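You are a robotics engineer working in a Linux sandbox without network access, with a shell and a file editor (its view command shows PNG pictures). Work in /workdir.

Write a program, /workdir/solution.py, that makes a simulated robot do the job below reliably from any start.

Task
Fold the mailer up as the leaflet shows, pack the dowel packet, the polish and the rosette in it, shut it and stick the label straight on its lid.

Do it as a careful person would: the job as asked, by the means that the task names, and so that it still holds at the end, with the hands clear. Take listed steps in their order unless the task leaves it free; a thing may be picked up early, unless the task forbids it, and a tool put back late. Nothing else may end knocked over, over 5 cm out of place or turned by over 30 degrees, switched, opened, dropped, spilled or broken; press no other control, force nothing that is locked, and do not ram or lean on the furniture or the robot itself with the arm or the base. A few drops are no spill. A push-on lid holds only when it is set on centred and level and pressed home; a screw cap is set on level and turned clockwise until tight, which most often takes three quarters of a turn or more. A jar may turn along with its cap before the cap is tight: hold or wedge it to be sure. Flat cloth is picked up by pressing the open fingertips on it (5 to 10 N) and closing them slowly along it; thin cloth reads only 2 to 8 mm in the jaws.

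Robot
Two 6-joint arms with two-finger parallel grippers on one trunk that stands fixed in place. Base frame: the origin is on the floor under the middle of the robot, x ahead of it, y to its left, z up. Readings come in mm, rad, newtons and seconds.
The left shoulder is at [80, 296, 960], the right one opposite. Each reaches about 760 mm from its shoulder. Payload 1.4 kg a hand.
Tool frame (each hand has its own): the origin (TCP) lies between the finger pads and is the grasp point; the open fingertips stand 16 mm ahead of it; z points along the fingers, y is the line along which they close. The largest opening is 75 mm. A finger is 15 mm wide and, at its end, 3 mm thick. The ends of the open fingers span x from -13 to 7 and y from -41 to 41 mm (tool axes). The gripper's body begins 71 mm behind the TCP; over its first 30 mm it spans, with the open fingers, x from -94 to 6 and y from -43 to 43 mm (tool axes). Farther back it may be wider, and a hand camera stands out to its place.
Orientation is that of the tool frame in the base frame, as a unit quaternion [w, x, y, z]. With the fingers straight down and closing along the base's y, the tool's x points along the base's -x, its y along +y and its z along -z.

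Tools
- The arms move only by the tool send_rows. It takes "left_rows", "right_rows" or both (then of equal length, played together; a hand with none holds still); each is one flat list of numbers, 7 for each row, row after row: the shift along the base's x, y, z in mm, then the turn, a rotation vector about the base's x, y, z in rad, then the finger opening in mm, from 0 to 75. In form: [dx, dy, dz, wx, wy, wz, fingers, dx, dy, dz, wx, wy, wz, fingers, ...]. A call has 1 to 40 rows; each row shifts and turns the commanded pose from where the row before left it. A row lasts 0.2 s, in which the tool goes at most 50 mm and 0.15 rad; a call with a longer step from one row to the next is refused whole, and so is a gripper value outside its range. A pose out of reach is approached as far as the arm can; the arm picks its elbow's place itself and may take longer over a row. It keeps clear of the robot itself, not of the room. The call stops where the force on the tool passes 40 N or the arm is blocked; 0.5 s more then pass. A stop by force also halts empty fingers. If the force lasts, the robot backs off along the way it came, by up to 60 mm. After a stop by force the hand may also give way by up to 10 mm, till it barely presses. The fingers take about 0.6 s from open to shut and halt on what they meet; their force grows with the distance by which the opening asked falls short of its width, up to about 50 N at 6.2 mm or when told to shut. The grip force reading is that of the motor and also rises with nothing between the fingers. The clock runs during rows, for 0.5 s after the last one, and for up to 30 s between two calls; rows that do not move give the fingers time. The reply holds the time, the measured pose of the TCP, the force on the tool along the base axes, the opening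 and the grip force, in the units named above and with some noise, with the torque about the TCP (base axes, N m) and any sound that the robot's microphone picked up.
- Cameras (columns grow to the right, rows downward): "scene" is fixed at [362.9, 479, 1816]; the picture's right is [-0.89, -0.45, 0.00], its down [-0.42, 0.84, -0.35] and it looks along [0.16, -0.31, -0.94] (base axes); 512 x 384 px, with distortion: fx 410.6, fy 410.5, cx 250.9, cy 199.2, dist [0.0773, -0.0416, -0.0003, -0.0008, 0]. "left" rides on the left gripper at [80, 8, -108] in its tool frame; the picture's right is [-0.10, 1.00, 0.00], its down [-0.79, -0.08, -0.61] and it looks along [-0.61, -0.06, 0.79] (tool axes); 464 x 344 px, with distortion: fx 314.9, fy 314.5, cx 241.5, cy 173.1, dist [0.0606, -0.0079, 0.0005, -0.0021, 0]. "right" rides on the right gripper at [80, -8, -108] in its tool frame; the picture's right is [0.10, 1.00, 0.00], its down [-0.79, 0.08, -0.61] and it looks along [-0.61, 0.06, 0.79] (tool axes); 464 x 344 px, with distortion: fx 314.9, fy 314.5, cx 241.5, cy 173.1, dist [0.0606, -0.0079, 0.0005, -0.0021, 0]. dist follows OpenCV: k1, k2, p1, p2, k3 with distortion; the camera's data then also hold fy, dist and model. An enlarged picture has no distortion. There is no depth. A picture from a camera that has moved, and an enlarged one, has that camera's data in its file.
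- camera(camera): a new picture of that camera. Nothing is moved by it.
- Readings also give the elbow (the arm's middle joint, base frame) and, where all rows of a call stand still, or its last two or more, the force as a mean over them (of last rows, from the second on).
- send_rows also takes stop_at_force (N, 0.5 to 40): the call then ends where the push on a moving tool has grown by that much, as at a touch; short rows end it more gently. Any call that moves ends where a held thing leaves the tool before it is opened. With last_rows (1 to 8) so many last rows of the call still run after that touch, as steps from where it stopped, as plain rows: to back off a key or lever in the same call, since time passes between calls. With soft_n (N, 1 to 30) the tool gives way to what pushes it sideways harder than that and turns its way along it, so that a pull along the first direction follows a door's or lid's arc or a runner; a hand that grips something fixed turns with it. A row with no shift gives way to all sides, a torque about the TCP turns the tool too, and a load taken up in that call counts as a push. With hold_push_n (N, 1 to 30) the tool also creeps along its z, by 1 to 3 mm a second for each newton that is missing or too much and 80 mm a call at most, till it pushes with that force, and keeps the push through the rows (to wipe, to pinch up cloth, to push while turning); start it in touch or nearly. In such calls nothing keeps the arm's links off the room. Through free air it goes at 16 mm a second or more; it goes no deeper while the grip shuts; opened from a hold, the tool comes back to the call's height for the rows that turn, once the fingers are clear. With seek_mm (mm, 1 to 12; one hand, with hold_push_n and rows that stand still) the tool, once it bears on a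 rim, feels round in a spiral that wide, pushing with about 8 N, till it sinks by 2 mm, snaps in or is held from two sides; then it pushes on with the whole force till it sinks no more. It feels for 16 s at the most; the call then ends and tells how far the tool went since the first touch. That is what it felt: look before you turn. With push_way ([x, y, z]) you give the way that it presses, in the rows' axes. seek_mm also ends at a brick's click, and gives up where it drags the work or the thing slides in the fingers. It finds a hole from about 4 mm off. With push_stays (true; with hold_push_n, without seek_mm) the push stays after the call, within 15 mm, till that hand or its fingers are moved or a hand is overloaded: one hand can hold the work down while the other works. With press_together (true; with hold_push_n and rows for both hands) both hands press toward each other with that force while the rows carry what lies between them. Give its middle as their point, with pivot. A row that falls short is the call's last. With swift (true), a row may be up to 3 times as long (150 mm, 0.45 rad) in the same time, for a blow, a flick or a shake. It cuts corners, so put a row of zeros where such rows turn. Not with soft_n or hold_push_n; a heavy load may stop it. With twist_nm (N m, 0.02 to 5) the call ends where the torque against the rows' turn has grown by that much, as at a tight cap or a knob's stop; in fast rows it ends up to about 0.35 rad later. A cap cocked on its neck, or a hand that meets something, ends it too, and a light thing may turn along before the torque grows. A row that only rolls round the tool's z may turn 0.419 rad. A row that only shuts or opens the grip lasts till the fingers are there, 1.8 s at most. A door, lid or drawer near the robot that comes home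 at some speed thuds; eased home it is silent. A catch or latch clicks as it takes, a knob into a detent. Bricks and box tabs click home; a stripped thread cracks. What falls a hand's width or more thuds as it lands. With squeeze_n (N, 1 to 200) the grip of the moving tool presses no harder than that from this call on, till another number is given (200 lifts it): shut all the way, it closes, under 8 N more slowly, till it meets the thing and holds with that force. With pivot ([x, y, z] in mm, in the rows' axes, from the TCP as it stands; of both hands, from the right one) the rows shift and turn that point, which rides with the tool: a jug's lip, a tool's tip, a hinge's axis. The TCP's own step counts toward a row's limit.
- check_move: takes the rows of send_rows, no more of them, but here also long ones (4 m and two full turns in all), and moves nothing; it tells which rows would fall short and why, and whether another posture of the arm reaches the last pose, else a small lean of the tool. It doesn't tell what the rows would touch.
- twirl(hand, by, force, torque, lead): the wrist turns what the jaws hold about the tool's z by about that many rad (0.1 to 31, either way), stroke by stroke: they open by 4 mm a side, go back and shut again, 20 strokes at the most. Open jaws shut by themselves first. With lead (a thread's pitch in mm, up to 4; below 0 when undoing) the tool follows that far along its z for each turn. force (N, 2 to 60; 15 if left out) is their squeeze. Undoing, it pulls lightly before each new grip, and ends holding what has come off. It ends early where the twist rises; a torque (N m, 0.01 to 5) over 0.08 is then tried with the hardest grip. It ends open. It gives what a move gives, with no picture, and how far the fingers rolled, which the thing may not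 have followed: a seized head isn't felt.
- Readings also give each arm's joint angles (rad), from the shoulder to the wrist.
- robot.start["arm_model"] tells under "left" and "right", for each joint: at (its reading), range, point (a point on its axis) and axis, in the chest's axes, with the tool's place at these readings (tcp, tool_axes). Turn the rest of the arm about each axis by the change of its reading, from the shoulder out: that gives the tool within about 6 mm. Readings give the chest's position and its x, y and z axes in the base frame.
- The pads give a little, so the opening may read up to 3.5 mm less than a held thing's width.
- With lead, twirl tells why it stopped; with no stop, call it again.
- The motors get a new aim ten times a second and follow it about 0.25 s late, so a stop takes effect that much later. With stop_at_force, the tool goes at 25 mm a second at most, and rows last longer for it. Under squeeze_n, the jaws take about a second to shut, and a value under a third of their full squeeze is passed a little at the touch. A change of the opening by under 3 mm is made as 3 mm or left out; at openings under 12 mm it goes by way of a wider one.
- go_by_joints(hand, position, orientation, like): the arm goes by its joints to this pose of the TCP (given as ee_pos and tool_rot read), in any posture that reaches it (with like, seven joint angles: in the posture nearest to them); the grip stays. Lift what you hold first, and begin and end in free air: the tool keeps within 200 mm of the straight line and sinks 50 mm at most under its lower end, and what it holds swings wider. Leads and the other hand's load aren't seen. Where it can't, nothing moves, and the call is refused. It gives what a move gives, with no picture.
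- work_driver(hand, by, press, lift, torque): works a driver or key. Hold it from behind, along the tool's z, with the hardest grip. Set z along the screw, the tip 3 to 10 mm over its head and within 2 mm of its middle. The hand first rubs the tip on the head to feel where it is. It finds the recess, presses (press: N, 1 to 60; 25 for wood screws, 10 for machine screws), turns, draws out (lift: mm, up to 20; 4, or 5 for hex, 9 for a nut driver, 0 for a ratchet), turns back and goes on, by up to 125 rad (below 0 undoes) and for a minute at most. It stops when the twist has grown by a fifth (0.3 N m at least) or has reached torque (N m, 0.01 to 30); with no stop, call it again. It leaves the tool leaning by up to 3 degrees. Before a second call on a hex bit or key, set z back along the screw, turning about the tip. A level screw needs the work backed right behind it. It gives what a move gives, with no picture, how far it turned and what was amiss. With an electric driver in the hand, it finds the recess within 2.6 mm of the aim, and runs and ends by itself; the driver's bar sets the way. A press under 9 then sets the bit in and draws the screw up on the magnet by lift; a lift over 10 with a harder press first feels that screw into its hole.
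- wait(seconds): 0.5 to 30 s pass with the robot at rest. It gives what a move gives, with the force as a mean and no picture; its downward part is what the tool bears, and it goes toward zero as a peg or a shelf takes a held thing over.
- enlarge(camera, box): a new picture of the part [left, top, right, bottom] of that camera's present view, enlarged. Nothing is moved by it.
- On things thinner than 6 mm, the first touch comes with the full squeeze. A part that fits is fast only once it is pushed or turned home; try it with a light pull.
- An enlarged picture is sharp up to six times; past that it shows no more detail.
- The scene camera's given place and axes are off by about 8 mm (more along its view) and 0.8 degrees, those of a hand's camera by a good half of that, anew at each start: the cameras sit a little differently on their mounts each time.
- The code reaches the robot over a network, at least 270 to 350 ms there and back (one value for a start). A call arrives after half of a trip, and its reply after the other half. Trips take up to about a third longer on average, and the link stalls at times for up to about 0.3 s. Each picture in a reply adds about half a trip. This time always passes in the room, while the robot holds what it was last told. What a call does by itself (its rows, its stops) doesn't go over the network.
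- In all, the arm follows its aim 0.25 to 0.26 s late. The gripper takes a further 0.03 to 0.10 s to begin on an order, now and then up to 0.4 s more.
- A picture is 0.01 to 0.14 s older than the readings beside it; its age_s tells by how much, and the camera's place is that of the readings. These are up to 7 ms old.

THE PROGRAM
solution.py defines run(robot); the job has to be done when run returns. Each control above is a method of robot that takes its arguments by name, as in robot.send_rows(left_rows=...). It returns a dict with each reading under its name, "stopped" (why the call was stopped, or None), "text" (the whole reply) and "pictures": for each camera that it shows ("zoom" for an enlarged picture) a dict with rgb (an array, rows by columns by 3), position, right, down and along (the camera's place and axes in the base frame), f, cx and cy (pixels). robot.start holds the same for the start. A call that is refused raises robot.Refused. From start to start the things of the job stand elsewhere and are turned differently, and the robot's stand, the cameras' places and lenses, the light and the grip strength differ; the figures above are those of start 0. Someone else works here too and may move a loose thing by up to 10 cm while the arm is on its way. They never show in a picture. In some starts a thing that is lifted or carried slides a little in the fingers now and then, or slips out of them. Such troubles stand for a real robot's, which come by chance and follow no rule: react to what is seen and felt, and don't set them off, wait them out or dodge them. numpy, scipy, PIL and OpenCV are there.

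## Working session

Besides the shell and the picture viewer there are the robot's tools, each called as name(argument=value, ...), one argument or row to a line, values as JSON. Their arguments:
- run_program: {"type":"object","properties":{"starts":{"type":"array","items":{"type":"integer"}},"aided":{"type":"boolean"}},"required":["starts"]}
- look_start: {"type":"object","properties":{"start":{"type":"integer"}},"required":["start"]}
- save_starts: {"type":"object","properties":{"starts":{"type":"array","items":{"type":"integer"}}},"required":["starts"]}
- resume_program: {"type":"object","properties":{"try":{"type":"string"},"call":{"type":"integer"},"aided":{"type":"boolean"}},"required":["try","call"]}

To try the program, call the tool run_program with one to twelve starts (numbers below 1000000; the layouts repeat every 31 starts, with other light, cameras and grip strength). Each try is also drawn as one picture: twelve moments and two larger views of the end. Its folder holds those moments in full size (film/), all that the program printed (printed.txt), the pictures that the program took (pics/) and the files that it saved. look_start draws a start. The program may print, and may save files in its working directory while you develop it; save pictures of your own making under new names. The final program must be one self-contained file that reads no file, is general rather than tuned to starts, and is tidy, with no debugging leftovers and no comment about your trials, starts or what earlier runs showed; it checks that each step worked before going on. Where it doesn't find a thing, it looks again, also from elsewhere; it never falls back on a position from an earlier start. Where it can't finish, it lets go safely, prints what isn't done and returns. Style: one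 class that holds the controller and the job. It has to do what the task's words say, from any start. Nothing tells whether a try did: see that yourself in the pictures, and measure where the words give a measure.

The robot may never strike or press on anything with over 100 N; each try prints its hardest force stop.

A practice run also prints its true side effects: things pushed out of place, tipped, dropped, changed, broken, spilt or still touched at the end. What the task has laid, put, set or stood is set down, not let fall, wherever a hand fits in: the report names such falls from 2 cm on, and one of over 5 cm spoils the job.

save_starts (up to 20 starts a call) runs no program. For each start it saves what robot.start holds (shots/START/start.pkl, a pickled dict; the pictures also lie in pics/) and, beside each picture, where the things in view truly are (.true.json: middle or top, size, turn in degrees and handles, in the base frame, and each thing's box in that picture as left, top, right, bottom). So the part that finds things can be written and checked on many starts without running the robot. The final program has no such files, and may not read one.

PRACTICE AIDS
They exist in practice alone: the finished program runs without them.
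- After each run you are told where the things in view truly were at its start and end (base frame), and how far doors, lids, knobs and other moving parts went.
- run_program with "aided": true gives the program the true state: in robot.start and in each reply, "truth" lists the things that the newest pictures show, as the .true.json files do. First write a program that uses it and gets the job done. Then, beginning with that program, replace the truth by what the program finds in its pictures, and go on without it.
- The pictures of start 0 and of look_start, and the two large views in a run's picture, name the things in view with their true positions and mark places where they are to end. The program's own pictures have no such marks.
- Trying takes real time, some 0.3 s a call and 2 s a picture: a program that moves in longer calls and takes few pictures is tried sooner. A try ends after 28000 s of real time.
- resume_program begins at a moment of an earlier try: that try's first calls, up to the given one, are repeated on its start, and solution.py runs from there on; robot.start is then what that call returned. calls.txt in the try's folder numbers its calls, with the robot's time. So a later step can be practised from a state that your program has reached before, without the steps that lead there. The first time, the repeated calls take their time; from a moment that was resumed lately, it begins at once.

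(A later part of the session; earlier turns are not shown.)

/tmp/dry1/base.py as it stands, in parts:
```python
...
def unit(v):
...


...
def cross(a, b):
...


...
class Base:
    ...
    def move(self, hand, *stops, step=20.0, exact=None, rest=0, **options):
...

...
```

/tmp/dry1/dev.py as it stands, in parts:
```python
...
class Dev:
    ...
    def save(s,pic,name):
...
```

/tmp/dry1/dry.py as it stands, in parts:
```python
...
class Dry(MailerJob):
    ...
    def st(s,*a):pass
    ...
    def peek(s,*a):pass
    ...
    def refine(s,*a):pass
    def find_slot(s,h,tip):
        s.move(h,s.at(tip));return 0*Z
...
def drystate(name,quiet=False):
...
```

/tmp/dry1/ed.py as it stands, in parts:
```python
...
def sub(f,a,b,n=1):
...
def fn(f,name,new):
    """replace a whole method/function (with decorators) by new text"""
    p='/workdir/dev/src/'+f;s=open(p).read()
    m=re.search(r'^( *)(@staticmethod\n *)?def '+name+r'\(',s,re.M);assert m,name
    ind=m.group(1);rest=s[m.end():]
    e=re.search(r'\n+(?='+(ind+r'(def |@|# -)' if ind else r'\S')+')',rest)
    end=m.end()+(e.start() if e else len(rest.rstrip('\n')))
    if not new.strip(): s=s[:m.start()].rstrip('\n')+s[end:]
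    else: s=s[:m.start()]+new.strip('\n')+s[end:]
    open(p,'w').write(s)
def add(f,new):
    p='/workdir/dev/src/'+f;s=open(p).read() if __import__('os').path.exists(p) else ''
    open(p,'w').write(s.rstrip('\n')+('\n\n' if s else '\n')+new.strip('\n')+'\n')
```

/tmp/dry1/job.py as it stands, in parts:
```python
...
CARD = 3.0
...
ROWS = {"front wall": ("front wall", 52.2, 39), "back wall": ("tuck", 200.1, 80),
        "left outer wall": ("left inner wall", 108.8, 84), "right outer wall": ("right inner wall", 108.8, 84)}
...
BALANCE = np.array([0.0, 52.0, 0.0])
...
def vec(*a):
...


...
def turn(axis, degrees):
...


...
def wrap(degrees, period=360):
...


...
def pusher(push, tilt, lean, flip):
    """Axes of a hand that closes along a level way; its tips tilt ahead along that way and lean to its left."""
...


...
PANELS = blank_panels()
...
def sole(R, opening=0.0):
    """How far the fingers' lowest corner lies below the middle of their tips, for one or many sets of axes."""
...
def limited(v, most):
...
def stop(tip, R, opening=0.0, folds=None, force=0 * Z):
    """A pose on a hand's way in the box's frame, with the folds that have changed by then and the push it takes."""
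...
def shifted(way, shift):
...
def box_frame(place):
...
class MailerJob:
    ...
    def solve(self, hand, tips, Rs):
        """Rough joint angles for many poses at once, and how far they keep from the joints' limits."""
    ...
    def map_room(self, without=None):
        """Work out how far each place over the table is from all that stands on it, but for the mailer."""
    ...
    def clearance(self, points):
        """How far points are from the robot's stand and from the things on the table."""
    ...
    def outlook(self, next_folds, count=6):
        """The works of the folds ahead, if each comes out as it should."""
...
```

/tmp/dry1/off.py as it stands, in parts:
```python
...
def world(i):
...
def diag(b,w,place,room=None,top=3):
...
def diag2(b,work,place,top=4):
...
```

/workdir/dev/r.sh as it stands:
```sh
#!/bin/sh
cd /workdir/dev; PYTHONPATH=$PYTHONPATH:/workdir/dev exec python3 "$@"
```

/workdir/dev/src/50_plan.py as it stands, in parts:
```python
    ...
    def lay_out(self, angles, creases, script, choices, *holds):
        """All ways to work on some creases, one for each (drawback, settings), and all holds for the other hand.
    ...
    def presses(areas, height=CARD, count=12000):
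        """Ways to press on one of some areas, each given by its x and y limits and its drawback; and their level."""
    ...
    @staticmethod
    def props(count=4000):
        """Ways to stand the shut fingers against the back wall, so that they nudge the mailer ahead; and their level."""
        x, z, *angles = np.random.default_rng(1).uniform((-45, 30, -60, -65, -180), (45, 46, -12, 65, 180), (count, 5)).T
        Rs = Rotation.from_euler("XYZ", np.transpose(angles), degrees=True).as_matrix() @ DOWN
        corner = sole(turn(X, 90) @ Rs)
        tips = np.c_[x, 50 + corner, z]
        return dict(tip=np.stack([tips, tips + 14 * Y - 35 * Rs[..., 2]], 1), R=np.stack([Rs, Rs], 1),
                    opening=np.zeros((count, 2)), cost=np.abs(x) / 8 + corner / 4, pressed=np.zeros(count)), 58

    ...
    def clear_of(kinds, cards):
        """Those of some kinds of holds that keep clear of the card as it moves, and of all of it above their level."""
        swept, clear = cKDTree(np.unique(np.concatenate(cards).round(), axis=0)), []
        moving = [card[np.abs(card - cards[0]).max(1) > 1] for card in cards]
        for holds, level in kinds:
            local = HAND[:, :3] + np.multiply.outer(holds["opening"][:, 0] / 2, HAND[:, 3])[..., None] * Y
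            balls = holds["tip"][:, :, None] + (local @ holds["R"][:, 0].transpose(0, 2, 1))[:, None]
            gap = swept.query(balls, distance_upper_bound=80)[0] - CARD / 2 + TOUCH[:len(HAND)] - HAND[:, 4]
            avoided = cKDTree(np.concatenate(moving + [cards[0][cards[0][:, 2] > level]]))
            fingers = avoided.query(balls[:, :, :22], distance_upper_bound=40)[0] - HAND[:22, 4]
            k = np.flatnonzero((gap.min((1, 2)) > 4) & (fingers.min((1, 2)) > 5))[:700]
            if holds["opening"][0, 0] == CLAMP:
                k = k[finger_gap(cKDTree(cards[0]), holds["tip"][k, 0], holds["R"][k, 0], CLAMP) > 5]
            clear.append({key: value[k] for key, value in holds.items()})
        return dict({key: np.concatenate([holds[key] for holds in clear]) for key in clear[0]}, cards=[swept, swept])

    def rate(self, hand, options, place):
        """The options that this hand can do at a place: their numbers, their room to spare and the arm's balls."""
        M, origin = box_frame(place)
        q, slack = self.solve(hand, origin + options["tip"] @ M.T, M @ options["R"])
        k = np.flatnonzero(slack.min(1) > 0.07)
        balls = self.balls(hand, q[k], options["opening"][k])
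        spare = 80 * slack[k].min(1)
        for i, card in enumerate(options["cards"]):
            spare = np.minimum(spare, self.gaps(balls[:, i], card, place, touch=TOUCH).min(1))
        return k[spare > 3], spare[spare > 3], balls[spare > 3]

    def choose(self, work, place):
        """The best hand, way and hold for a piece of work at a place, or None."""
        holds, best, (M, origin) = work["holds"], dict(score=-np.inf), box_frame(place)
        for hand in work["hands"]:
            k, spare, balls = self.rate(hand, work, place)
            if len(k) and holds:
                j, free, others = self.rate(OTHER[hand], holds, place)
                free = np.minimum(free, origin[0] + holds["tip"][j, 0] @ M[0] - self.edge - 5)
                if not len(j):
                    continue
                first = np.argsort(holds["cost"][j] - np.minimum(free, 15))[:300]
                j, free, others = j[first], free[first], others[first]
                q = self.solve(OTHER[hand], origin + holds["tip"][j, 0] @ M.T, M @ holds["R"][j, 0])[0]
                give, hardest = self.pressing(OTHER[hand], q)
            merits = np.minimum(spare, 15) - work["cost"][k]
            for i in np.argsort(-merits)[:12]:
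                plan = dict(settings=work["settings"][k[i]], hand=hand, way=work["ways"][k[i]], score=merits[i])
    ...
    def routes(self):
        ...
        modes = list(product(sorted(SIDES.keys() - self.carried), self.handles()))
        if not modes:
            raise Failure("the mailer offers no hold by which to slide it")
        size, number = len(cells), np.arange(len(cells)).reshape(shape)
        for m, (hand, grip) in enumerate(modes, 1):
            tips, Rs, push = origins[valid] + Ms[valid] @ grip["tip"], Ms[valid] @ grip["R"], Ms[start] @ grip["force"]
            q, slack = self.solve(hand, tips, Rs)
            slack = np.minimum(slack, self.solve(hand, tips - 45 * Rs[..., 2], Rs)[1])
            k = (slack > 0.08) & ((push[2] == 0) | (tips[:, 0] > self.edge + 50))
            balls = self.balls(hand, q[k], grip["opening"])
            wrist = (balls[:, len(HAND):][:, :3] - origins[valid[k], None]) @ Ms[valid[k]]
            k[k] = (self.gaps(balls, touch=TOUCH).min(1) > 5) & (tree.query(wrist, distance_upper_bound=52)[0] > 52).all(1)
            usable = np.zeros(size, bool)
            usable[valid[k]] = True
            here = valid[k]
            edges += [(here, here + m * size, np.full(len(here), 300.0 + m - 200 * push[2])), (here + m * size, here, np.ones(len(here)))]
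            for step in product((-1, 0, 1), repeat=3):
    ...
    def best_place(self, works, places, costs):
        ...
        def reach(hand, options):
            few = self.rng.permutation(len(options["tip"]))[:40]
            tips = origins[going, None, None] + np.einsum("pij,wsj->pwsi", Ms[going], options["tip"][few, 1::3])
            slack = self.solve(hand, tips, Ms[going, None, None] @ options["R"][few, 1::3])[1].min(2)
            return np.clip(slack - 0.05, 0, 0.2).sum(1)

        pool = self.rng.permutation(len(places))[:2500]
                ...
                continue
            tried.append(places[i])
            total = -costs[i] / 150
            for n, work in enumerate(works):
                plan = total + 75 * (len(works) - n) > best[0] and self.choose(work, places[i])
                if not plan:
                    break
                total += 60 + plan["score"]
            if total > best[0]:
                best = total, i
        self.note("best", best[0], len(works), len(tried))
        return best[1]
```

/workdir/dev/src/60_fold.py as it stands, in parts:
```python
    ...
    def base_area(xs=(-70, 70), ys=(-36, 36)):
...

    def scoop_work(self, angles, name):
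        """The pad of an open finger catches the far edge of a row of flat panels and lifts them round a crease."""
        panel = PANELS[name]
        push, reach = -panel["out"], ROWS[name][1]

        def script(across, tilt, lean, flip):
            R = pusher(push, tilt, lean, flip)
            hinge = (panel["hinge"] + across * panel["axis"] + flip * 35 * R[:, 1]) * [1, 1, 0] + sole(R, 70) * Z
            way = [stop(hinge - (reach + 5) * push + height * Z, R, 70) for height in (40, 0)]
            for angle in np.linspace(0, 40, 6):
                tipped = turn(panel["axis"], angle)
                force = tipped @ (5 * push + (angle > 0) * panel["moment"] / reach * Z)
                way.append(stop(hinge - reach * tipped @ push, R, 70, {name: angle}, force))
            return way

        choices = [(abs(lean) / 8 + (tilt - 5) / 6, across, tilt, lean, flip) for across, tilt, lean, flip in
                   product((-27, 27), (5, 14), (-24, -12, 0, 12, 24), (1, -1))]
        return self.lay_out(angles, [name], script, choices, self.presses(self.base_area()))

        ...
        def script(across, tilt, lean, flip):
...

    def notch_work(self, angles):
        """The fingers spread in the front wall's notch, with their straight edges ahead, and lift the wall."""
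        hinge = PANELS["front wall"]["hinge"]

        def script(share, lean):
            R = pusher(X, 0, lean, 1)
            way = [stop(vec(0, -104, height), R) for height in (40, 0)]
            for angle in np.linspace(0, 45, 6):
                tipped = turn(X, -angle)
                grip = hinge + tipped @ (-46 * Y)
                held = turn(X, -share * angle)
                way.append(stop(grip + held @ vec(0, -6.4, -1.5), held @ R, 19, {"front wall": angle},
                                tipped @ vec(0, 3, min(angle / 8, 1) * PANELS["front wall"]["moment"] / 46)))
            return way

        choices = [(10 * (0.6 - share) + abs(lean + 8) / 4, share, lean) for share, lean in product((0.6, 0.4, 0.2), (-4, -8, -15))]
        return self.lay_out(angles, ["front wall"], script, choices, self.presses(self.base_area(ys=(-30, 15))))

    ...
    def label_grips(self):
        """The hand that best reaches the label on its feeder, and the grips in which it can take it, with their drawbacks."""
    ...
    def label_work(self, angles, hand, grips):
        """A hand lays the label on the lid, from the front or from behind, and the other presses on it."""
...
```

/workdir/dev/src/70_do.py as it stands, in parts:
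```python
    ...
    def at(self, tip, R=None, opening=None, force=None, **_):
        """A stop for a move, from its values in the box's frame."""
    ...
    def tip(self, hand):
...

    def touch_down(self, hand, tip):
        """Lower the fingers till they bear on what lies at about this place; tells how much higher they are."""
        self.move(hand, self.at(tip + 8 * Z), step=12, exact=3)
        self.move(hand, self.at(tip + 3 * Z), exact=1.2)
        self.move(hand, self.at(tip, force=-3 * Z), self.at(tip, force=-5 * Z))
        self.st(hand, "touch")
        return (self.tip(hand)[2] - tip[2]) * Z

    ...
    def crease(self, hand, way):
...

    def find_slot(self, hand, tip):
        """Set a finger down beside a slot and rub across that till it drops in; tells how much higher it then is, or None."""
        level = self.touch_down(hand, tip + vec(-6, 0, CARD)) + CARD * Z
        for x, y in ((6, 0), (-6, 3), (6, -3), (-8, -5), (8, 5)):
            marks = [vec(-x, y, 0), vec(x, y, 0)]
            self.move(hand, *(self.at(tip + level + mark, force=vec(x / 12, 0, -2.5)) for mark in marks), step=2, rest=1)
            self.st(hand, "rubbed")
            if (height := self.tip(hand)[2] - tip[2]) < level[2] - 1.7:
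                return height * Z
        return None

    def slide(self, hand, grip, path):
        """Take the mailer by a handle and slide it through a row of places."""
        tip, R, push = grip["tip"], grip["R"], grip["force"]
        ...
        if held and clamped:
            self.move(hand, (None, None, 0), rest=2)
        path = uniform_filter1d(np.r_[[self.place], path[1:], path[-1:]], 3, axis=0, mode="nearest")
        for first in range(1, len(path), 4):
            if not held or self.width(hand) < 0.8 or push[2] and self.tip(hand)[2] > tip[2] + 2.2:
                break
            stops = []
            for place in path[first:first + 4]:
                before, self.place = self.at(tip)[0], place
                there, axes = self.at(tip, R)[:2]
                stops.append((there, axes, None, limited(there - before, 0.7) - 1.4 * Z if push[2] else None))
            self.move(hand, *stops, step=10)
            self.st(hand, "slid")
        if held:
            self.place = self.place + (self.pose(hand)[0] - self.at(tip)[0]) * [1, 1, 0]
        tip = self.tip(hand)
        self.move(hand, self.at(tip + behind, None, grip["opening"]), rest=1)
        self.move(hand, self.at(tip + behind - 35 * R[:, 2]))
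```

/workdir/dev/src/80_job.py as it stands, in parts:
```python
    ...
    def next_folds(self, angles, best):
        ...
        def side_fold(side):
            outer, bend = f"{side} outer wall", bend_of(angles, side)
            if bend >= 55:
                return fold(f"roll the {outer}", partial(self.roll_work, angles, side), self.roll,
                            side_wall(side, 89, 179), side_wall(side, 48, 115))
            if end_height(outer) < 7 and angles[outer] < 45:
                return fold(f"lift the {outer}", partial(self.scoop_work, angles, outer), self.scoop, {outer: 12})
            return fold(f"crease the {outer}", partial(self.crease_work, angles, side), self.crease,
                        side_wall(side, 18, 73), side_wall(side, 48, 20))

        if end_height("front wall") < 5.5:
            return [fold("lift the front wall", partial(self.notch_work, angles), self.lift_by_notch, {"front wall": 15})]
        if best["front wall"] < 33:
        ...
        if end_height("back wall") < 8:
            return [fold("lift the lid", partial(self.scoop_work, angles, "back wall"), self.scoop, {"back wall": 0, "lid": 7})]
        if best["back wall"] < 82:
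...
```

```bash
cd /workdir; ls shots | head -40 | tr '\n' ' '; python3 - <<'E'
from PIL import Image
import glob
ims=[Image.open(glob.glob(f'/workdir/shots/{n}/pics/*scene.png')[0]).convert('RGB') for n in (4,11,17,29)]
W=Image.new('RGB',(1024,768))
for i,m in enumerate(ims): W.paste(m,(512*(i%2),384*(i//2)))
W.save('/workdir/pics/a.png')
E
```

```text
0 1 10 11 12 13 14 15 16 17 18 19 2 20 21 22 23 24 25 26 27 28 29 3 30 4 5 6 7 8 9 
```

View /workdir/pics/a.png

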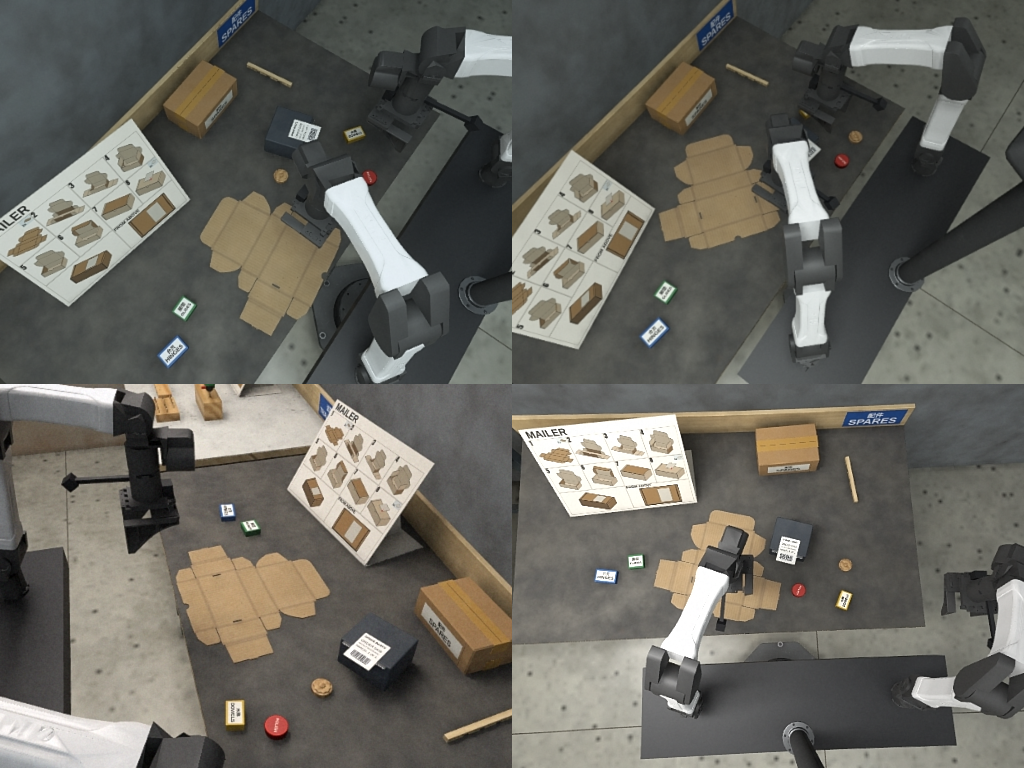

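```bash
cd /workdir/dev; cp -r src /tmp/src_093; cat > /tmp/p1.py <<'E'
from ed import *
fn('60_fold.py','scoop_work','''    @staticmethod
    def scoop_way(name, across, depth, tilt, lean, flip):
        """The pad of an open finger catches the far edge of a row of flat panels and lifts them round a crease."""
        panel = PANELS[name]
        push, reach = -panel["out"], ROWS[name][1]
        R = pusher(push, tilt, lean, flip)
        hinge = (panel["hinge"] + across * panel["axis"] + flip * 35 * R[:, 1]) * [1, 1, 0] + sole(R, 70) * Z + depth * R[:, 2]
        way = [stop(hinge - (reach + 5 + depth) * push + height * Z, R, 70) for height in (40, 0)]
        for angle in np.linspace(0, 42, 6):
            tipped = turn(panel["axis"], angle)
            force = tipped @ ((4 if depth else 5) * push + (angle > 0) * panel["moment"] / reach * Z)
            way.append(stop(hinge - reach * tipped @ push, R, 70, {name: angle}, force))
        return way

    @staticmethod
    def notch_way(share, lean):
        """The fingers spread in the front wall's notch, with their straight edges ahead, and lift the wall."""
        panel, R = PANELS["front wall"], pusher(X, 0, lean, 1)
        way = [stop(vec(0, -104, height), R) for height in (40, 0)]
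        for angle in np.linspace(0, 42, 6):
            tipped, held = turn(X, -angle), turn(X, -share * angle)
            way.append(stop(panel["hinge"] + tipped @ (-46 * Y) + held @ vec(0, -6.4, -1.5), held @ R, 19, {"front wall": angle},
                            tipped @ vec(0, 3, min(angle / 8, 1) * panel["moment"] / 46)))
        return way

    def lift_work(self, angles, name):
        """Friction alone cannot lift the short front wall: a pad gets under it beyond the table's edge, or its notch is used."""
        scoop = partial(self.scoop_way, name)
        if name == "front wall":
            choices = [(abs(lean) / 12 + (32 - tilt) / 5, scoop, across, 10, tilt, lean, flip) for across, tilt, lean, flip in
                       product((-55, -28, 28, 55), (18, 25, 32), (-30, -15, 0, 15, 30), (1, -1))]
            choices += [(12 - 10 * share + abs(lean + 8) / 4, self.notch_way, share, lean)
                        for share, lean in product((0.6, 0.4, 0.2, 0), (-4, -8, -15))]
        else:
            choices = [(abs(lean) / 8 + (tilt - 5) / 6, scoop, across, 0, tilt, lean, flip) for across, tilt, lean, flip in
                       product((-27, 27), (5, 14), (-24, -12, 0, 12, 24), (1, -1))]
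        holds = self.presses(self.base_area(ys=(-30, 22 if name == "front wall" else 36)))
        work = self.lay_out(angles, [name], lambda script, *settings: script(*settings), choices, holds)
        lower = -np.sign(work["R"][:, 2, 2, 1:2]) * work["opening"][:, 1:2] / 2 * work["R"][:, 2, :, 1]
        return dict(work, foot=work["tip"][:, 2] + lower + Z)
''')
fn('60_fold.py','notch_work','')
sub('80_job.py','''partial(self.scoop_work, angles, outer), self.scoop,''','''partial(self.lift_work, angles, outer), self.lift,''')
sub('80_job.py','''partial(self.notch_work, angles), self.lift_by_notch,''','''partial(self.lift_work, angles, "front wall"), self.lift,''')
sub('80_job.py','''partial(self.scoop_work, angles, "back wall"), self.scoop,''','''partial(self.lift_work, angles, "back wall"), self.lift,''')
fn('70_do.py','scoop','''    def lift(self, hand, way):
        (self.scoop if way[0]["opening"] else self.lift_by_notch)(hand, way)

    def scoop(self, hand, way):
        on_table = way[1]["tip"][2] > sole(way[1]["R"], way[1]["opening"]) - 1
        if on_table:
            way = shifted(way, self.touch_down(hand, way[1]["tip"]))
        else:
            self.move(hand, self.at(**way[1]), step=12, exact=1.5)
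        self.move(hand, self.at(way[2]["tip"], force=1.3 * way[2]["force"] - 3 * on_table * Z), step=3, rest=2)
        self.st(hand, "loaded")
        self.move(hand, *(self.at(**s) for s in way[2:]), step=5, rest=2)
        self.st(hand, "up")
        self.peek()
        self.move(hand, self.at(way[-1]["tip"]), self.at(way[-1]["tip"] - 25 * unit(way[2]["force"])), step=8)
''')
sub('50_plan.py','''        return dict({key: np.concatenate([holds[key] for holds in clear]) for key in clear[0]}, cards=[swept, swept])
''','''        holds = {key: np.concatenate([holds[key] for holds in clear]) for key in clear[0]}
        return dict(holds, foot=holds["tip"][:, 0], cards=[swept, swept])

    def footing(self, options, M, origin):
        """How far inside the table's edge each option bears on the table, or how far outside it that goes below its top."""
        if "foot" not in options:
            return np.full(M.shape[:-2] + (len(options["tip"]),), np.inf)
        return np.sign(options["foot"][:, 2]) * (origin[..., :1] + M[..., 0, :] @ options["foot"].T - self.edge) - 5
''')
sub('50_plan.py','''        spare = 80 * slack[k].min(1)
''','''        spare = np.minimum(80 * slack[k].min(1), self.footing(options, M, origin)[k])
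''')
sub('50_plan.py','''                free = np.minimum(free, origin[0] + holds["tip"][j, 0] @ M[0] - self.edge - 5)
''','')
sub('50_plan.py','''[:700]''','''[:1400]''')
sub('50_plan.py','''            slack = self.solve(hand, tips, Ms[going, None, None] @ options["R"][few, 1::3])[1].min(2)
            return np.clip(slack - 0.05, 0, 0.2).sum(1)
''','''            Rs = Ms[going, None, None] @ options["R"][few, 1::3]
            free = (self.clearance(tips - 100 * Rs[..., 2]) > 50).all(2) & (self.footing(options, Ms, origins)[going][:, few] > 8)
            return np.clip(free * self.solve(hand, tips, Rs)[1].min(2) - 0.05, 0, 0.2).sum(1)
''')
E
python3 /tmp/p1.py; sh build.sh; cat > /tmp/m.py <<'E'
from dry import *
for n in (30,29,10,6):
    b=Dry(world(n)); b.things={};b.feeder=np.zeros((0,3));b.clutter=b.feeder;b.map_room()
    t=time.time();w=b.lift_work(b.angles,'front wall');print('edge',b.edge,len(w['holds']['tip']),time.time()-t)
    for yaw in (-120,-90,-60):
        print(' yaw',yaw)
        for dx in (45,60,75,90):
            row=[]
            for y in range(-100,401,50):
                p=b.choose(w,vec(b.edge+dx,y,yaw))
                row.append('    .    ' if not p else f"{p['hand'][0]}{'n' if len(p['settings'])==4 else 's'}{p['score']:4.0f}   ")
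            print('  ',dx,''.join(row))
    print(time.time()-t)
E
./r.sh /tmp/m.py
```

```text
edge 296.76824680591784 1400 2.120567560195923
 yaw -120
   45 ls   9   ls   9   ls   9   ls   9   ls   9   ls   9   ls   7   ls   3   ls  -1   ls -12       .    
   60 ls   6   ls   7   ls   7   ls   7   ls   7   ls   6   ls   6   ls   5   ls   2   ls  -6       .    
   75 ls  10   ls  10   ls  10   ls  10   ls   8   ls   8   ls   8   ls   5   ls   4   ls  -3       .    
   90 ls   6   ls   8   ls   8   ls   8   ls   8   ls   7   ls   7   ls   5   ls   2   ls   0       .    
 yaw -90
   45     .        .        .        .        .        .        .        .        .        .        .    
   60 rs   3       .        .        .    ls   4   ls   3   ls   2   ls  -1   ls  -3   ls -11       .    
   75 rs   6   ls   3   ls   3   ls   2   ls   6   ls   6   ls   7   ls   2   rs   1       .        .    
   90 rs  -2   ls  -0   ls  -0   ls  -0   ls  -2   ls  -2   rs  -4   rs  -4   rs  -4       .        .    
 yaw -60
   45 rs   9   rs   9   rs   9   rs   9   rs   9   rs   9   rs   7   rs   6   rs   1   rs  -2       .    
   60 rs   6   rs   5   rs   6   rs   6   rs   6   rs   6   rs   6   rs   4   rs  -1       .        .    
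   75 rs   8   rs   8   rs  -8   rs  -1   rs  -1       .        .        .        .        .        .    
   90 rs   5   rs   2   rs  -7   rs  -7   rs  -1   rs  -1   ls -12       .        .        .        .    
59.1202507019043
edge 242.98648046217585 1400 2.149810314178467
 yaw -120
   45 ls  -4   ls  -4   ls  -4   ls  -4   ls  -4   ls  -4   ls  -7   ls -10       .        .        .    
   60 ls  -3   ls  -3   ls  -3   ls  -3   ls  -4   ls  -4   ls  -5   ls  -7   ls -11       .        .    
   75     .        .        .        .        .        .        .        .        .        .        .    
   90 ls  -3   ls  -3   ls  -3   ls  -3   ls  -3   ls  -3   ls  -3   ls  -4   ls  -7   ls -12       .    
 yaw -90
   45     .        .        .        .        .        .        .        .        .        .        .    
   60     .        .        .        .        .        .        .        .        .        .        .    
   75     .        .        .        .        .        .        .        .        .        .        .    
   90     .        .        .        .        .        .        .        .        .        .        .    
 yaw -60
   45 rs  -4   rs  -4   rs  -4   rs  -4   rs  -4   rs  -4       .        .        .        .        .    
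   60 rs  -3   rs  -3   rs  -3   rs  -3   rs  -3   rs  -3       .        .        .        .        .    
   75     .        .        .        .        .        .        .        .        .        .        .    
   90 rs  -4   rs  -7   rs  -6   rs -12   rs -12       .        .        .        .        .        .    
15.831774950027466
edge 190.40530858967065 1400 1.9945411682128906
 yaw -120
   45     .        .        .        .        .        .        .        .        .        .        .    
   60     .        .        .        .        .        .        .        .        .        .        .    
   75     .        .        .        .        .        .        .        .        .        .        .    
   90     .        .        .        .        .        .        .        .        .        .        .    
 yaw -90
   45     .        .        .        .        .        .        .        .        .        .        .    
   60     .        .        .        .        .        .        .        .        .        .        .    
   75     .        .        .        .        .        .        .        .        .        .        .    
   90     .        .        .        .        .        .        .        .        .        .        .    
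 yaw -60
   45     .        .        .        .        .        .        .        .        .        .        .    
   60     .        .        .        .        .        .        .        .        .        .        .    
   75     .        .        .        .        .        .        .        .        .        .        .    
   90     .        .        .        .        .        .        .        .        .        .        .    
5.779935598373413
edge 345.7742499922883 1400 2.095419406890869
 yaw -120
   45 ls  12   ls  11   ls  12   ls  12   ls  11   ls  10   ls   9   ls   7   ls   5   ls  -8       .    
   60 ls  12   ls  12   ls  12   ls  11   ls  11   ls  11   ls  10   ls   7   ls   4   ls   2       .    
   75 ls  12   ls  14   ls  14   ls  12   ls  12   ls  12   ls   9   ls   8   ls   4   ls   3       .    
   90 ls  13   ls  11   ls   9   ls  11   ls  11   ls  11   ls   9   ls   8   ls   5   ls   5       .    
 yaw -90
   45 rs   9   ls   7   ls   7   ls   7   ls   8   ls   8   rs   6   rs   6   rs   6       .        .    
   60 ls  11   ls  11   ls  11   rs  11   rs  10   rs   9   rs   8   rs   8   rs   7       .        .    
   75 ls  11   ls  11   ls  11   rs  11   rs  11   rs  10   rs   9   rs   9   rs   9       .        .    
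   90 ls  -0   ls  -0   ls  -0   rs  -1   rs  -1   rs  -1   rs  -1   rs  -2   rs  -2       .        .    
 yaw -60
   45 rs  12   rs  12   rs  13   rs  13   rs  13   rs  14   rs  14   rs  10   rs   9   rs   5       .    
   60 rs  10   rs  10   ls   6   ls   8   ls   6   rs   4   rs   6   rs   6   rs   6   rs   2       .    
   75 rs  12   rs  12   rs  11   rs  11   rs  11   rs  11   rs  11   rs   5   rs  -4       .        .    
   90 rs   9   rs   9   rs   9   ls   8   rs  11   rs   7   rs   5   rs   5       .        .        .    
73.29966163635254
```

```bash
cd /workdir/dev; cat > /tmp/p1.py <<'E'
from ed import *
sub('60_fold.py','''(18, 25, 32), (-30, -15, 0, 15, 30), (1, -1))]''','''(18, 25, 32), range(-45, 46, 15), (1, -1))]''')
sub('60_fold.py','''(abs(lean) / 12 + (32 - tilt) / 5''','''(abs(lean) / 15 + (32 - tilt) / 5''')
E
python3 /tmp/p1.py; sh build.sh; cat > /tmp/m.py <<'E'
from dry import *
def cell(p): return '   .   ' if not p else f"{p['hand'][0]}{'n' if len(p['settings'])==4 else 's'}{p['score']:4.0f} "
b=Dry(world(29)); b.things={};b.feeder=np.zeros((0,3));b.clutter=b.feeder;b.map_room()
w=b.lift_work(b.angles,'front wall')
for yaw in (-165,-150,-135,-120,-105,-90):
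    print(' yaw',yaw,''.join(cell(b.choose(w,vec(b.edge+dx,100,yaw))) for dx in range(15,120,10)))
p=b.choose(w,vec(b.edge+60,100,-135));print(p['settings'][2:],p['hold'][0]['tip'],p['press'])
diag(b,w,vec(b.edge+60,100,-135),top=4)
b=Dry(world(10)); b.things={};b.feeder=np.zeros((0,3));b.clutter=b.feeder;b.map_room()
for yaw in (0,30,60,90,120):
    print('yaw',yaw)
    for x in (320,360,400,440):
        print('  ',x,''.join(cell(b.choose(w,vec(x,y,yaw))) for y in range(0,351,50)))
E
./r.sh /tmp/m.py
```

```text
 yaw -165    .      .   ls  -0 ls   1 ls  -6 ls  -0 ls   0    .      .      .      .   
 yaw -150 ls   2    .      .      .   ls  -4 ls   2    .   ls  -1    .      .      .   
 yaw -135 ls  -4 ls  -1 ls  -3 ls  -2    .      .   ls  -4 ls  -3 ls  -4 ls  -4    .   
 yaw -120    .      .      .   ls  -3    .   ls  -1    .      .   ls  -4 ls  -4    .   
 yaw -105    .      .      .      .      .      .   ls  -3    .      .   ls  -7    .   
 yaw -90    .      .      .      .      .      .      .      .      .      .      .   Traceback (most recent call last):
  File "/tmp/m.py", line 7, in <module>
    p=b.choose(w,vec(b.edge+60,100,-135));print(p['settings'][2:],p['hold'][0]['tip'],p['press'])
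                                                ~^^^^^^^^^^^^
TypeError: 'NoneType' object is not subscriptable
```

```bash
cd /workdir/dev; cat > /tmp/p1.py <<'E'
from ed import *
sub('60_fold.py','''            choices = [(abs(lean) / 15 + (32 - tilt) / 5, scoop, across, 10, tilt, lean, flip) for across, tilt, lean, flip in
                       product((-55, -28, 28, 55), (18, 25, 32), range(-45, 46, 15), (1, -1))]''','''            choices = [(abs(lean) / 15 + (32 - tilt) / 5, scoop, s * across, 10, tilt, lean, flip) for s, across, tilt, lean, flip in
                       product((1, -1), range(26, 76, 12), (16, 23, 32), range(-45, 46, 15), (1, -1))]''')
sub('50_plan.py','''        k = np.flatnonzero(slack.min(1) > 0.07)
        balls = self.balls(hand, q[k], options["opening"][k])
        spare = np.minimum(80 * slack[k].min(1), self.footing(options, M, origin)[k])
''','''        footing = self.footing(options, M, origin)
        k = np.flatnonzero((slack.min(1) > 0.07) & (footing > 3))
        balls, spare = self.balls(hand, q[k], options["opening"][k]), np.minimum(80 * slack[k].min(1), footing[k])
''')
E
python3 /tmp/p1.py; sh build.sh; cat > /tmp/m.py <<'E'
from dry import *
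def cell(p): return '   .   ' if not p else f"{p['hand'][0]}{'n' if len(p['settings'])==4 else 's'}{p['score']:4.0f} "
b=Dry(world(29)); b.things={};b.feeder=np.zeros((0,3));b.clutter=b.feeder;b.map_room()
t=time.time();w=b.lift_work(b.angles,'front wall');print(time.time()-t)
for yaw in (-165,-150,-135,-120,-105,-90):
    print(' yaw',yaw,''.join(cell(b.choose(w,vec(b.edge+dx,100,yaw))) for dx in range(15,120,10)))
p=b.choose(w,vec(b.edge+65,100,-150));print(p['settings'][2:],p['hold'][0]['tip'],p['press'])
b=Dry(world(10)); b.things={};b.feeder=np.zeros((0,3));b.clutter=b.feeder;b.map_room()
for yaw in (0,30,60,90,120):
    print('yaw',yaw)
    for x in (320,360,400,440):
        print('  ',x,''.join(cell(b.choose(w,vec(x,y,yaw))) for y in range(0,351,50)))
E
./r.sh /tmp/m.py
```

```text
1.8796343803405762
 yaw -165    .   ls  -5 ls   1 ls   0 ls   0 ls   1 ls   0 ls   2    .      .      .   
 yaw -150 ls   2    .      .      .   ls  -2 ls  -0 ls   0 ls   0 ls   0 ls  -0    .   
 yaw -135 ls   0 ls   2 ls   1 ls  -0    .      .   ls  -0 ls  -1 ls  -0 ls   1 ls  -2 
 yaw -120    .      .   ls  -3 ls   1 ls  -0 ls  -0    .   ls  -1 ls  -1 ls  -3 ls  -3 
 yaw -105    .      .      .      .      .      .   ls  -3    .   ls  -4 ls -13    .   
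 yaw -90    .      .      .      .      .      .      .      .      .      .      .   
(-26, 10, 16, -30, -1) [32.71894055  9.07165337  6.43421418] 16.99221663618889
yaw 0
   320    .      .      .      .      .      .      .      .   
   360    .      .      .      .      .      .      .      .   
   400    .      .   ln  -1 ln   1 ln   0    .      .      .   
   440    .      .   ln  -1 ln  -2 ln  -2    .      .      .   
yaw 30
   320    .      .      .      .      .      .      .      .   
   360    .      .      .   ln -16 ln -16    .      .      .   
   400    .      .   ln  -1 ln   0 ln  -0 ln  -1 ln  -8    .   
   440    .      .   ln  -4 ln  -3 ln  -2 ln  -2 ln -13    .   
yaw 60
   320    .      .      .      .      .   ln -17    .      .   
   360    .      .   ln  -1 ln  -1 ln  -1 ln  -2 ln  -2    .   
   400    .      .   ln  -2 ln  -0 ln  -1 ln  -2 ln  -2    .   
   440    .      .      .   ln  -4 ln  -1 ln  -2 ln  -8    .   
yaw 90
   320    .   ln -13 ln   3 ln   2 ln   1 ln  -1 ln  -1 ln  -3 
   360    .      .   ln   3 ln   1 ln   0 ln  -1 ln  -1 ln -10 
   400    .   ln -10 ln   2 ln   1 ln   0 ln  -1 ln  -2    .   
   440    .      .   ln  -0 ln  -1 ln  -0 ln  -1 ln  -8    .   
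yaw 120
   320    .   ln -12 ln   4 ln   4 ln   2 ln   1 ln  -7    .   
   360    .      .   ln   4 ln   3 ln   2 ln  -6 ln  -7    .   
   400    .   ln  -7 ln   4 ln   3 ln  -4 ln  -6 ln  -7    .   
   440    .   ln  -0 ln   0 ln  -4 ln  -5 ln  -6    .      .   
```

```bash
cd /workdir/dev; cat > /tmp/p1.py <<'E'
from ed import *
sub('60_fold.py','''            choices += [(12 - 10 * share + abs(lean + 8) / 4, self.notch_way, share, lean)
                        for share, lean in product((0.6, 0.4, 0.2, 0), (-4, -8, -15))]''','''            choices += [(9 - 5 * share + abs(lean + 8) / 4, self.notch_way, share, lean)
                        for share, lean in product((0.6, 0.45, 0.3, 0.15, 0), (-3, -5, -8, -12, -16))]''')
sub('50_plan.py','''            few = self.rng.permutation(len(options["tip"]))[:40]
''','''            few = ((np.arange(41) + self.rng.random()) / 41 * len(options["tip"])).astype(int)
''')
sub('50_plan.py','''            if total > best[0]:
                best = total, i
''','''            for miss in ((7, 7, 4), (-7, 7, -4), (7, -7, -4), (-7, -7, 4)):
                total -= 12 * (total > best[0] and not self.choose(works[0], places[i] + miss))
            if total > best[0]:
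                best = total, i
''')
sub('50_plan.py','''            k = (slack > 0.08) & ((push[2] == 0) | (tips[:, 0] > self.edge + 50))''','''            k = (slack > 0.13) & (tips[:, 0] > self.edge + 45) if push[2] else slack > 0.08''')
fn('70_do.py','find_slot','''    def find_slot(self, hand, tip):
        """Set a finger down beside a slot and rub across that till it drops in; tells how much higher it then is, or None."""
        out = np.sign(tip[0]) * X
        level = self.touch_down(hand, tip - 9 * out + CARD * Z, 3.5) + CARD * Z
        for way, y in zip((out, -out, out, -out, out), (0, 3, -3, -6, 6)):
            marks = [tip + level - 2.5 * out + y * Y + ahead * way for ahead in (-6, 6)]
            self.move(hand, *(self.at(mark, force=0.5 * way - 2.5 * Z) for mark in marks), step=2, rest=1)
            self.st(hand, "rubbed")
            lag = marks[1] - self.tip(hand)
            if lag[2] > 1.7 or lag @ way > 8:
                return (self.tip(hand) - tip) * Z
        return None
''')
sub('70_do.py','''    def touch_down(self, hand, tip):''','''    def touch_down(self, hand, tip, force=5.0):''')
sub('70_do.py','''self.at(tip, force=-3 * Z), self.at(tip, force=-5 * Z))''','''self.at(tip, force=-0.6 * force * Z), self.at(tip, force=-force * Z))''')
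sub('70_do.py','''                before, self.place = self.at(tip)[0], place
                there, axes = self.at(tip, R)[:2]
                stops.append((there, axes, None, limited(there - before, 0.7) - 1.4 * Z if push[2] else None))
''','''                before, middle, spin = self.at(tip)[0], self.at(BALANCE)[0], wrap(place[2] - self.place[2])
                self.place = place
                there, axes = self.at(tip, R)[:2]
                # A finger has play in a slot, so it turns ahead of the blank.
                ahead = turn(Z, 5 * np.tanh((cross(middle - there, self.at(BALANCE)[0] - middle)[2] + 270 * spin) / 500))
                stops.append((there, ahead @ axes, None, limited(there - before, 0.7) - 1.4 * Z) if push[2] else (there, axes))
''')
E
python3 /tmp/p1.py; sh build.sh; cat > /tmp/m.py <<'E'
from dry import *
def cell(p): return '  .  ' if not p else f"{p['hand'][0]}{p['score']:3.0f} "
b=drystate('12_stm')
hand,grips=b.label_grips();print(hand,grips,b.label,b.edge)
wl=b.label_work(b.angles,hand,grips)
b=drystate('12_ptr');ws=b.outlook(b.next_flaps);print(len(ws))
b.feeder=np.zeros((0,3));b.clutter=b.feeder;b.things={};b.map_room()
for yaw in (-105,-90,-75,-60,-45):
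    print('yaw',yaw)
    for x in (340,390,440,490):
        print('  ',x,''.join(cell(b.choose(wl,vec(x,y,yaw))) for y in range(-100,201,60)),'|',''.join(cell(b.choose(ws[-1],vec(x,y,yaw))) for y in range(-100,201,60)),'|',''.join(cell(min((b.choose(w,vec(x,y,yaw)) for w in ws[:-1]),key=lambda p:p['score'] if p else -99)) for y in range(-100,201,60)),flush=True)
E
time ./r.sh /tmp/m.py
```

```text
right [(6.0, [44, -20, 1]), (6.0, [44, -20, -1]), (2.0, [44, 0, 1]), (2.0, [44, 0, -1]), (6.0, [44, 20, 1]), (6.0, [44, 20, -1]), (4.0, [52, -20, 1]), (4.0, [52, -20, -1]), (0.0, [52, 0, 1]), (0.0, [52, 0, -1]), (4.0, [52, 20, 1]), (4.0, [52, 20, -1]), (6.0, [60, -20, 1]), (np.float64(6.554766035526576), [60, -20, -1]), (2.0, [60, 0, 1]), (2.0, [60, 0, -1]), (6.0, [60, 20, 1]), (6.0, [60, 20, -1])] (array([590., -43., 815.]), -156.0) 280.2279042377246
4
yaw -105
   340   .    .    .    .    .    .   |   .    .  l -9 l -5   .    .   | l  9 l  9 l  9 l  9 l  9 l  9 
   390 r -4 r  2 r -4 r -8   .    .   |   .  l -9 l -1 l  5 l  2 l -2  | l 12 l 12 l 12 l 12 l 12 l 12 
   440 r  2 r  5 r  5 r  3   .    .   |   .    .  l -4 l -4 l -8   .   | l 12 l 10 l 12 l 12 l 12 l 12 
   490   .    .    .    .    .    .   |   .    .    .    .    .    .   | l  8 l  9 l 12 l 12 l 12 l 12 
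yaw -90
   340   .    .    .    .    .    .   | r-19 r-20 l-17 l-12 l-12 l-16  | l  2 l  2 l  2 l  2 l  2 l  2 
   390 r  4 r  6 r  7 r  2 r -3 r -7  |   .    .    .    .    .    .   | r 12 l 12 l 12 l 12 l 12 l 12 
   440 r -1 r 10 r 12 r 12 r  9 r  2  |   .    .    .    .    .    .   | r 12 l 12 l 12 l 12 l 12 l 12 
   490 r  5 r  5 r  6 r  6 r  8 r  2  |   .    .    .    .    .    .   | r 12 r 10 l 12 l 12 l 12 l 11 
yaw -75
   340   .    .    .    .    .    .   |   .  r -5   .    .    .    .   | r  9 r  9 r  9 r  9 r  9 r  9 
   390 r -1 r  7 r  8 r  3 r  3 r  3  | r  3 r  1 r -6   .    .    .   | r 12 r 12 r 12 r 12 r 12 r 12 
   440 r 10 r 10 r 12 r 13 r 13 r  9  | r-11 r-13 r-22   .    .    .   | r 12 r 12 r 10 r 10 r  9 r  1 
   490 r  9 r 10 r 12 r 12 r 12 r  5  |   .    .    .    .    .    .   | r 12 r 12 r 10 r  8 r -0   .  
yaw -60
   340 r -1   .  r  4 r  5 r  5 r  5  | r -5 r -0 r -5 r -5   .    .   | r 10 r  9 r  9 l  9 l  3 r  9 
   390 r  8 r 11 r 13 r 13 r 11 r  9  | r  2 r  4 r  1   .    .    .   | r 12 r 12 r 12 r 12 r  9 r  6 
   440 r 10 r 10 r 12 r 13 r 14 r 14  | r  4   .    .    .    .    .   | r 12 r 12 r 12 r  8 r  4   .  
   490 r 10 r 10 r 10 r 11 r 13 r 13  |   .    .    .    .    .    .   | r 11 r 11 r  8 r  3   .    .  
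yaw -45
   340 r  9 r 10 r 10 r 10 r 10 r 10  | r -2 r -3 r -3   .    .    .   |   .    .    .    .    .    .  
   390 r 12 r 13 r 13 r 14 r 14 r 14  | r  5 r  4   .    .    .    .   | r 10 l 10 r  1 r  9 r  8   .  
   440 r 11 r 12 r 12 r 13 r 14 r 14  | r  4 r -3   .    .    .    .   | r  8 r 10 r 10 r  6   .    .  
   490 r 11 r 10 r 12 r 12 r 13 r 13  | r  1   .    .    .    .    .   |   .  r  2   .    .    .    .  
real	1m55.405s
user	1m42.745s
sys	0m13.047s
```

```bash
cd /workdir/dev; cat > /tmp/m.py <<'E'
from dry import *
b=drystate('12_ptr');ws=b.outlook(b.next_flaps);w=ws[-1]
b.feeder=np.zeros((0,3));b.clutter=b.feeder;b.things={};b.map_room()
print(len(w['holds']['tip']),w['holds']['R'][:,0,:,2].min(0),w['holds']['R'][:,0,:,2].max(0))
for p in ((440,80,-90),(390,80,-90),(440,80,-75),(390,20,-60),(440,20,-45)):
    print(p);diag(b,w,vec(*p),top=1);diag2(b,w,vec(*p),top=1)
    M,o=box_frame(vec(*p));H=w['holds']
    for hand in SIDES:
        q,sl=b.solve(hand,o+H['tip']@M.T,M@H['R']);lo,hi=b.chain[hand]['range'].T
        i=sl.min(1).argmax();print('   prop',hand,(sl.min(1)>.07).sum(),sl[i].round(2),q[i,0].round(2),H['R'][i,0][:,2].round(2))
print(b.chain['left']['range'])
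E
time ./r.sh /tmp/m.py
```

```text
265 [-0.90212884 -0.86044549 -0.77604022] [ 0.90465625 -0.1033304  -0.22308778]
(440, 80, -90)
left 50 (22.5, 0, 10, 55, -20, 1) gap 31.6 stop 9 ball 7 [-4.0, 5.0, -38.0, 1.0, 10.0] at [-10. -42. 120.] slack 0.38 stop 0 joint 3
  holds for right 0 of 265
right 48 (19.0, 0, 10, 62, 20, 1) gap 26.6 stop 9 ball 9 [-24.0, 5.0, -40.0, 1.0, 10.0] at [ 37. -38. 116.] slack -0.22 stop 12 joint 5
  holds for left 0 of 265
   prop left 0 [ 0.11 -0.3 ] [0.02 1.46 0.69 1.43 0.66 1.63] [ 0.78 -0.26 -0.56]
   prop right 0 [-0.3 -0.3] [0.47 1.67 0.24 1.74 0.67 0.82] [-0.56 -0.61 -0.56]
(390, 80, -90)
left 50 (22.5, 0, 10, 55, -20, 1) gap 31.6 stop 9 ball 7 [-4.0, 5.0, -38.0, 1.0, 10.0] at [-10. -42. 120.] slack 0.39 stop 8 joint 2
  holds for right 0 of 265
right 3 (2.5, 0, 0, 70, -10, -1) gap -12.5 stop 8 ball 35 [-44.0, 0.0, -182.0, 0.0, 38.0] at [ -75. -192.  144.] slack -0.3 stop 0 joint 3
  holds for left 0 of 265
   prop left 2 [0.29 0.18] [0.03 1.26 1.26 1.08 0.46 1.77] [ 0.89 -0.21 -0.4 ]
   prop right 0 [0.37 0.01] [0.37 1.39 0.91 0.71 0.42 0.95] [-0.87 -0.27 -0.41]
(440, 80, -75)
left 40 (19.0, 0, 10, 62, -20, 1) gap 32.8 stop 10 ball 7 [-4.0, 5.0, -38.0, 1.0, 10.0] at [-10. -35. 118.] slack 0.46 stop 0 joint 3
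  holds for right 0 of 265
right 3 (2.5, 0, 0, 70, -10, -1) gap 19.0 stop 8 ball 35 [-44.0, 0.0, -182.0, 0.0, 38.0] at [ -75. -192.  144.] slack -0.3 stop 0 joint 3
  holds for left 0 of 265
   prop left 1 [0.35 0.23] [-0.04  1.27  1.23  1.01  0.47  1.71] [ 0.84 -0.35 -0.42]
   prop right 0 [-0.3 -0.3] [ 0.55  1.58  0.24  1.71  0.74 -0.54] [-0.63 -0.44 -0.64]
(390, 20, -60)
left 20 (17.5, 0, 0, 55, -20, 1) gap 31.6 stop 9 ball 7 [-4.0, 5.0, -38.0, 1.0, 10.0] at [-10. -42. 120.] slack 0.47 stop 1 joint 3
  holds for right 0 of 265
right 48 (19.0, 0, 10, 62, 20, 1) gap 26.6 stop 9 ball 9 [-24.0, 5.0, -40.0, 1.0, 10.0] at [ 37. -38. 116.] slack 0.23 stop 0 joint 3
  holds for left 29 of 265
right (11.5, 0, 10, 62, 10, 1) apart 86.9 holder ball 0 worker stop,ball (np.int64(12), np.int64(1)) press 77.4 77.4 [-39.  57.  30.] [ 0.9 -0.3 -0.3]
   prop left 47 [0.77 0.76] [0.2  0.89 1.64 0.47 0.81 0.61] [ 0.59 -0.37 -0.72]
   prop right 0 [-0.3  -0.34] [0.33 1.69 0.24 1.79 0.54 1.94] [-0.89 -0.1  -0.45]
(440, 20, -45)
left 10 (14.0, 0, 0, 62, -20, 1) gap 32.8 stop 10 ball 7 [-4.0, 5.0, -38.0, 1.0, 10.0] at [-10. -35. 118.] slack 0.39 stop 0 joint 3
  holds for right 0 of 265
right 0 (10.0, 0, 0, 70, -20, 1) gap 15.3 stop 2 ball 7 [-4.0, 5.0, -38.0, 1.0, 10.0] at [-12.  14. 185.] slack -0.3 stop 0 joint 3
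  holds for left 35 of 265
   prop left 52 [0.84 0.81] [0.17 0.84 1.76 0.2  0.87 0.91] [ 0.59 -0.37 -0.72]
   prop right 0 [-0.34 -0.39] [0.92 1.58 0.24 1.88 2.13 0.47] [ 0.59 -0.37 -0.72]
[[-2.58309  3.01942]
 [-1.53589  2.05949]
 [ 0.03491  3.05433]
 [-1.53589  1.53589]
 [ 0.03491  3.10669]
 [-2.05949  2.05949]]
real	0m3.761s
user	0m3.917s
sys	0m0.132s
```

```bash
cd /workdir/dev; cat > /tmp/p1.py <<'E'
from ed import *
sub('50_plan.py','''def props(count=4000):''','''def props(count=12000):''')
sub('50_plan.py','''(45, 46, -12, 65, 180)''','''(45, 48, 10, 65, 180)''')
E
python3 /tmp/p1.py; sh build.sh; cat > /tmp/m.py <<'E'
from dry import *
def cell(p): return '  .  ' if not p else f"{p['hand'][0]}{p['score']:3.0f} "
b=drystate('12_stm')
hand,grips=b.label_grips()
grips=[(abs(t-52)/4+abs(l)/5,[t,l,f]) for t in (44,52,60) for l in (-35,-20,0,20,35) for f in (1,-1)]
wl=b.label_work(b.angles,hand,grips)
b=drystate('12_ptr');ws=b.outlook(b.next_flaps);H=ws[-1]['holds'];print(len(H['tip']),H['R'][:,0,:,2].min(0),H['R'][:,0,:,2].max(0))
b.feeder=np.zeros((0,3));b.clutter=b.feeder;b.things={};b.map_room()
for yaw in (-120,-105,-90,-75,-60,-45):
    print('yaw',yaw)
    for x in (340,390,440,490):
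        print('  ',x,''.join(cell(b.choose(wl,vec(x,y,yaw))) for y in range(-100,261,60)),'|',''.join(cell(b.choose(ws[-1],vec(x,y,yaw))) for y in range(-100,261,60)),flush=True)
E
time ./r.sh /tmp/m.py
```

```text
520 [-0.90403413 -0.86384328 -0.77855101] [ 0.90599914  0.06760726 -0.21891753]
yaw -120
   340 r -3 r  6 r  6 r  6 r  6 r  6   .   | l-10 l -5 l -0 l -4 l -4 l  0 l -0 
   390   .    .  r  6 r  2   .    .    .   |   .  l -6 l  4 l  4 l  2 l  5 l  9 
   440 r  2 r  1 r -2   .    .    .    .   |   .    .    .  l  2 l  4 l  8 l  4 
   490   .  r  1 r  1 r -3   .    .    .   |   .    .    .    .  l -1 l  0 l-13 
yaw -105
   340   .    .    .    .    .    .    .   |   .    .  l -9 l -5   .    .  l -5 
   390 r -4 r  2 r -4 r -8   .    .    .   |   .  l -9 l -1 l  5 l  2 l  1 l -2 
   440 r  2 r  5 r  5 r  6 r  6   .    .   |   .    .  l -1 l -0 l -0 l -8   .  
   490 r  2 r  2 r  2 r -3 r  5 r -4   .   |   .    .    .    .    .    .    .  
yaw -90
   340   .    .    .    .    .    .    .   | r-15 r-11 l-10 l -5 l -9 l-13   .  
   390 r  4 r  6 r  7 r  2 r -3 r -7   .   |   .    .    .    .    .    .    .  
   440 r  4 r 10 r 12 r 12 r  9 r  6 r  6  |   .    .    .    .    .    .    .  
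   490 r  5 r  5 r  6 r  6 r  8 r  6 r  6  |   .    .    .    .    .    .    .  
yaw -75
   340   .    .    .    .    .    .    .   | l-42 r -4 l-30   .    .    .    .  
   390 r  4 r  7 r  8 r  8 r  4 r  4 r  4  | r  3 r  1 r -6   .    .    .    .  
   440 r 10 r 10 r 12 r 13 r 13 r  9 r  9  | r -7 r -9 r-18   .    .    .    .  
   490 r  9 r 10 r 12 r 12 r 12 r  5 r  6  |   .    .    .    .    .    .    .  
yaw -60
   340 r  5 r  7 r  8 r  8 r  8 r  8 r  7  | r -4 r  1 r -4 r -5   .    .    .  
   390 r  8 r 11 r 13 r 13 r 11 r  9 r  9  | r  3 r  4 r  1   .    .    .    .  
   440 r 10 r 10 r 12 r 13 r 14 r 14 r 12  | r  4   .    .    .    .    .    .  
   490 r 10 r 10 r 10 r 11 r 13 r 13 r 13  |   .    .    .    .    .    .    .  
yaw -45
   340 r  9 r 10 r 10 r 10 r 10 r 10 r 10  | r -0 r -1 r -1   .    .    .    .  
   390 r 12 r 13 r 13 r 14 r 14 r 14 r 14  | r  7 r  5   .    .    .    .    .  
   440 r 11 r 12 r 12 r 13 r 14 r 14 r 14  | r  4 r -3   .    .    .    .    .  
   490 r 11 r 10 r 12 r 12 r 13 r 13 r 13  | r  1   .    .    .    .    .    .  
real	0m18.160s
user	0m18.400s
sys	0m0.172s
```

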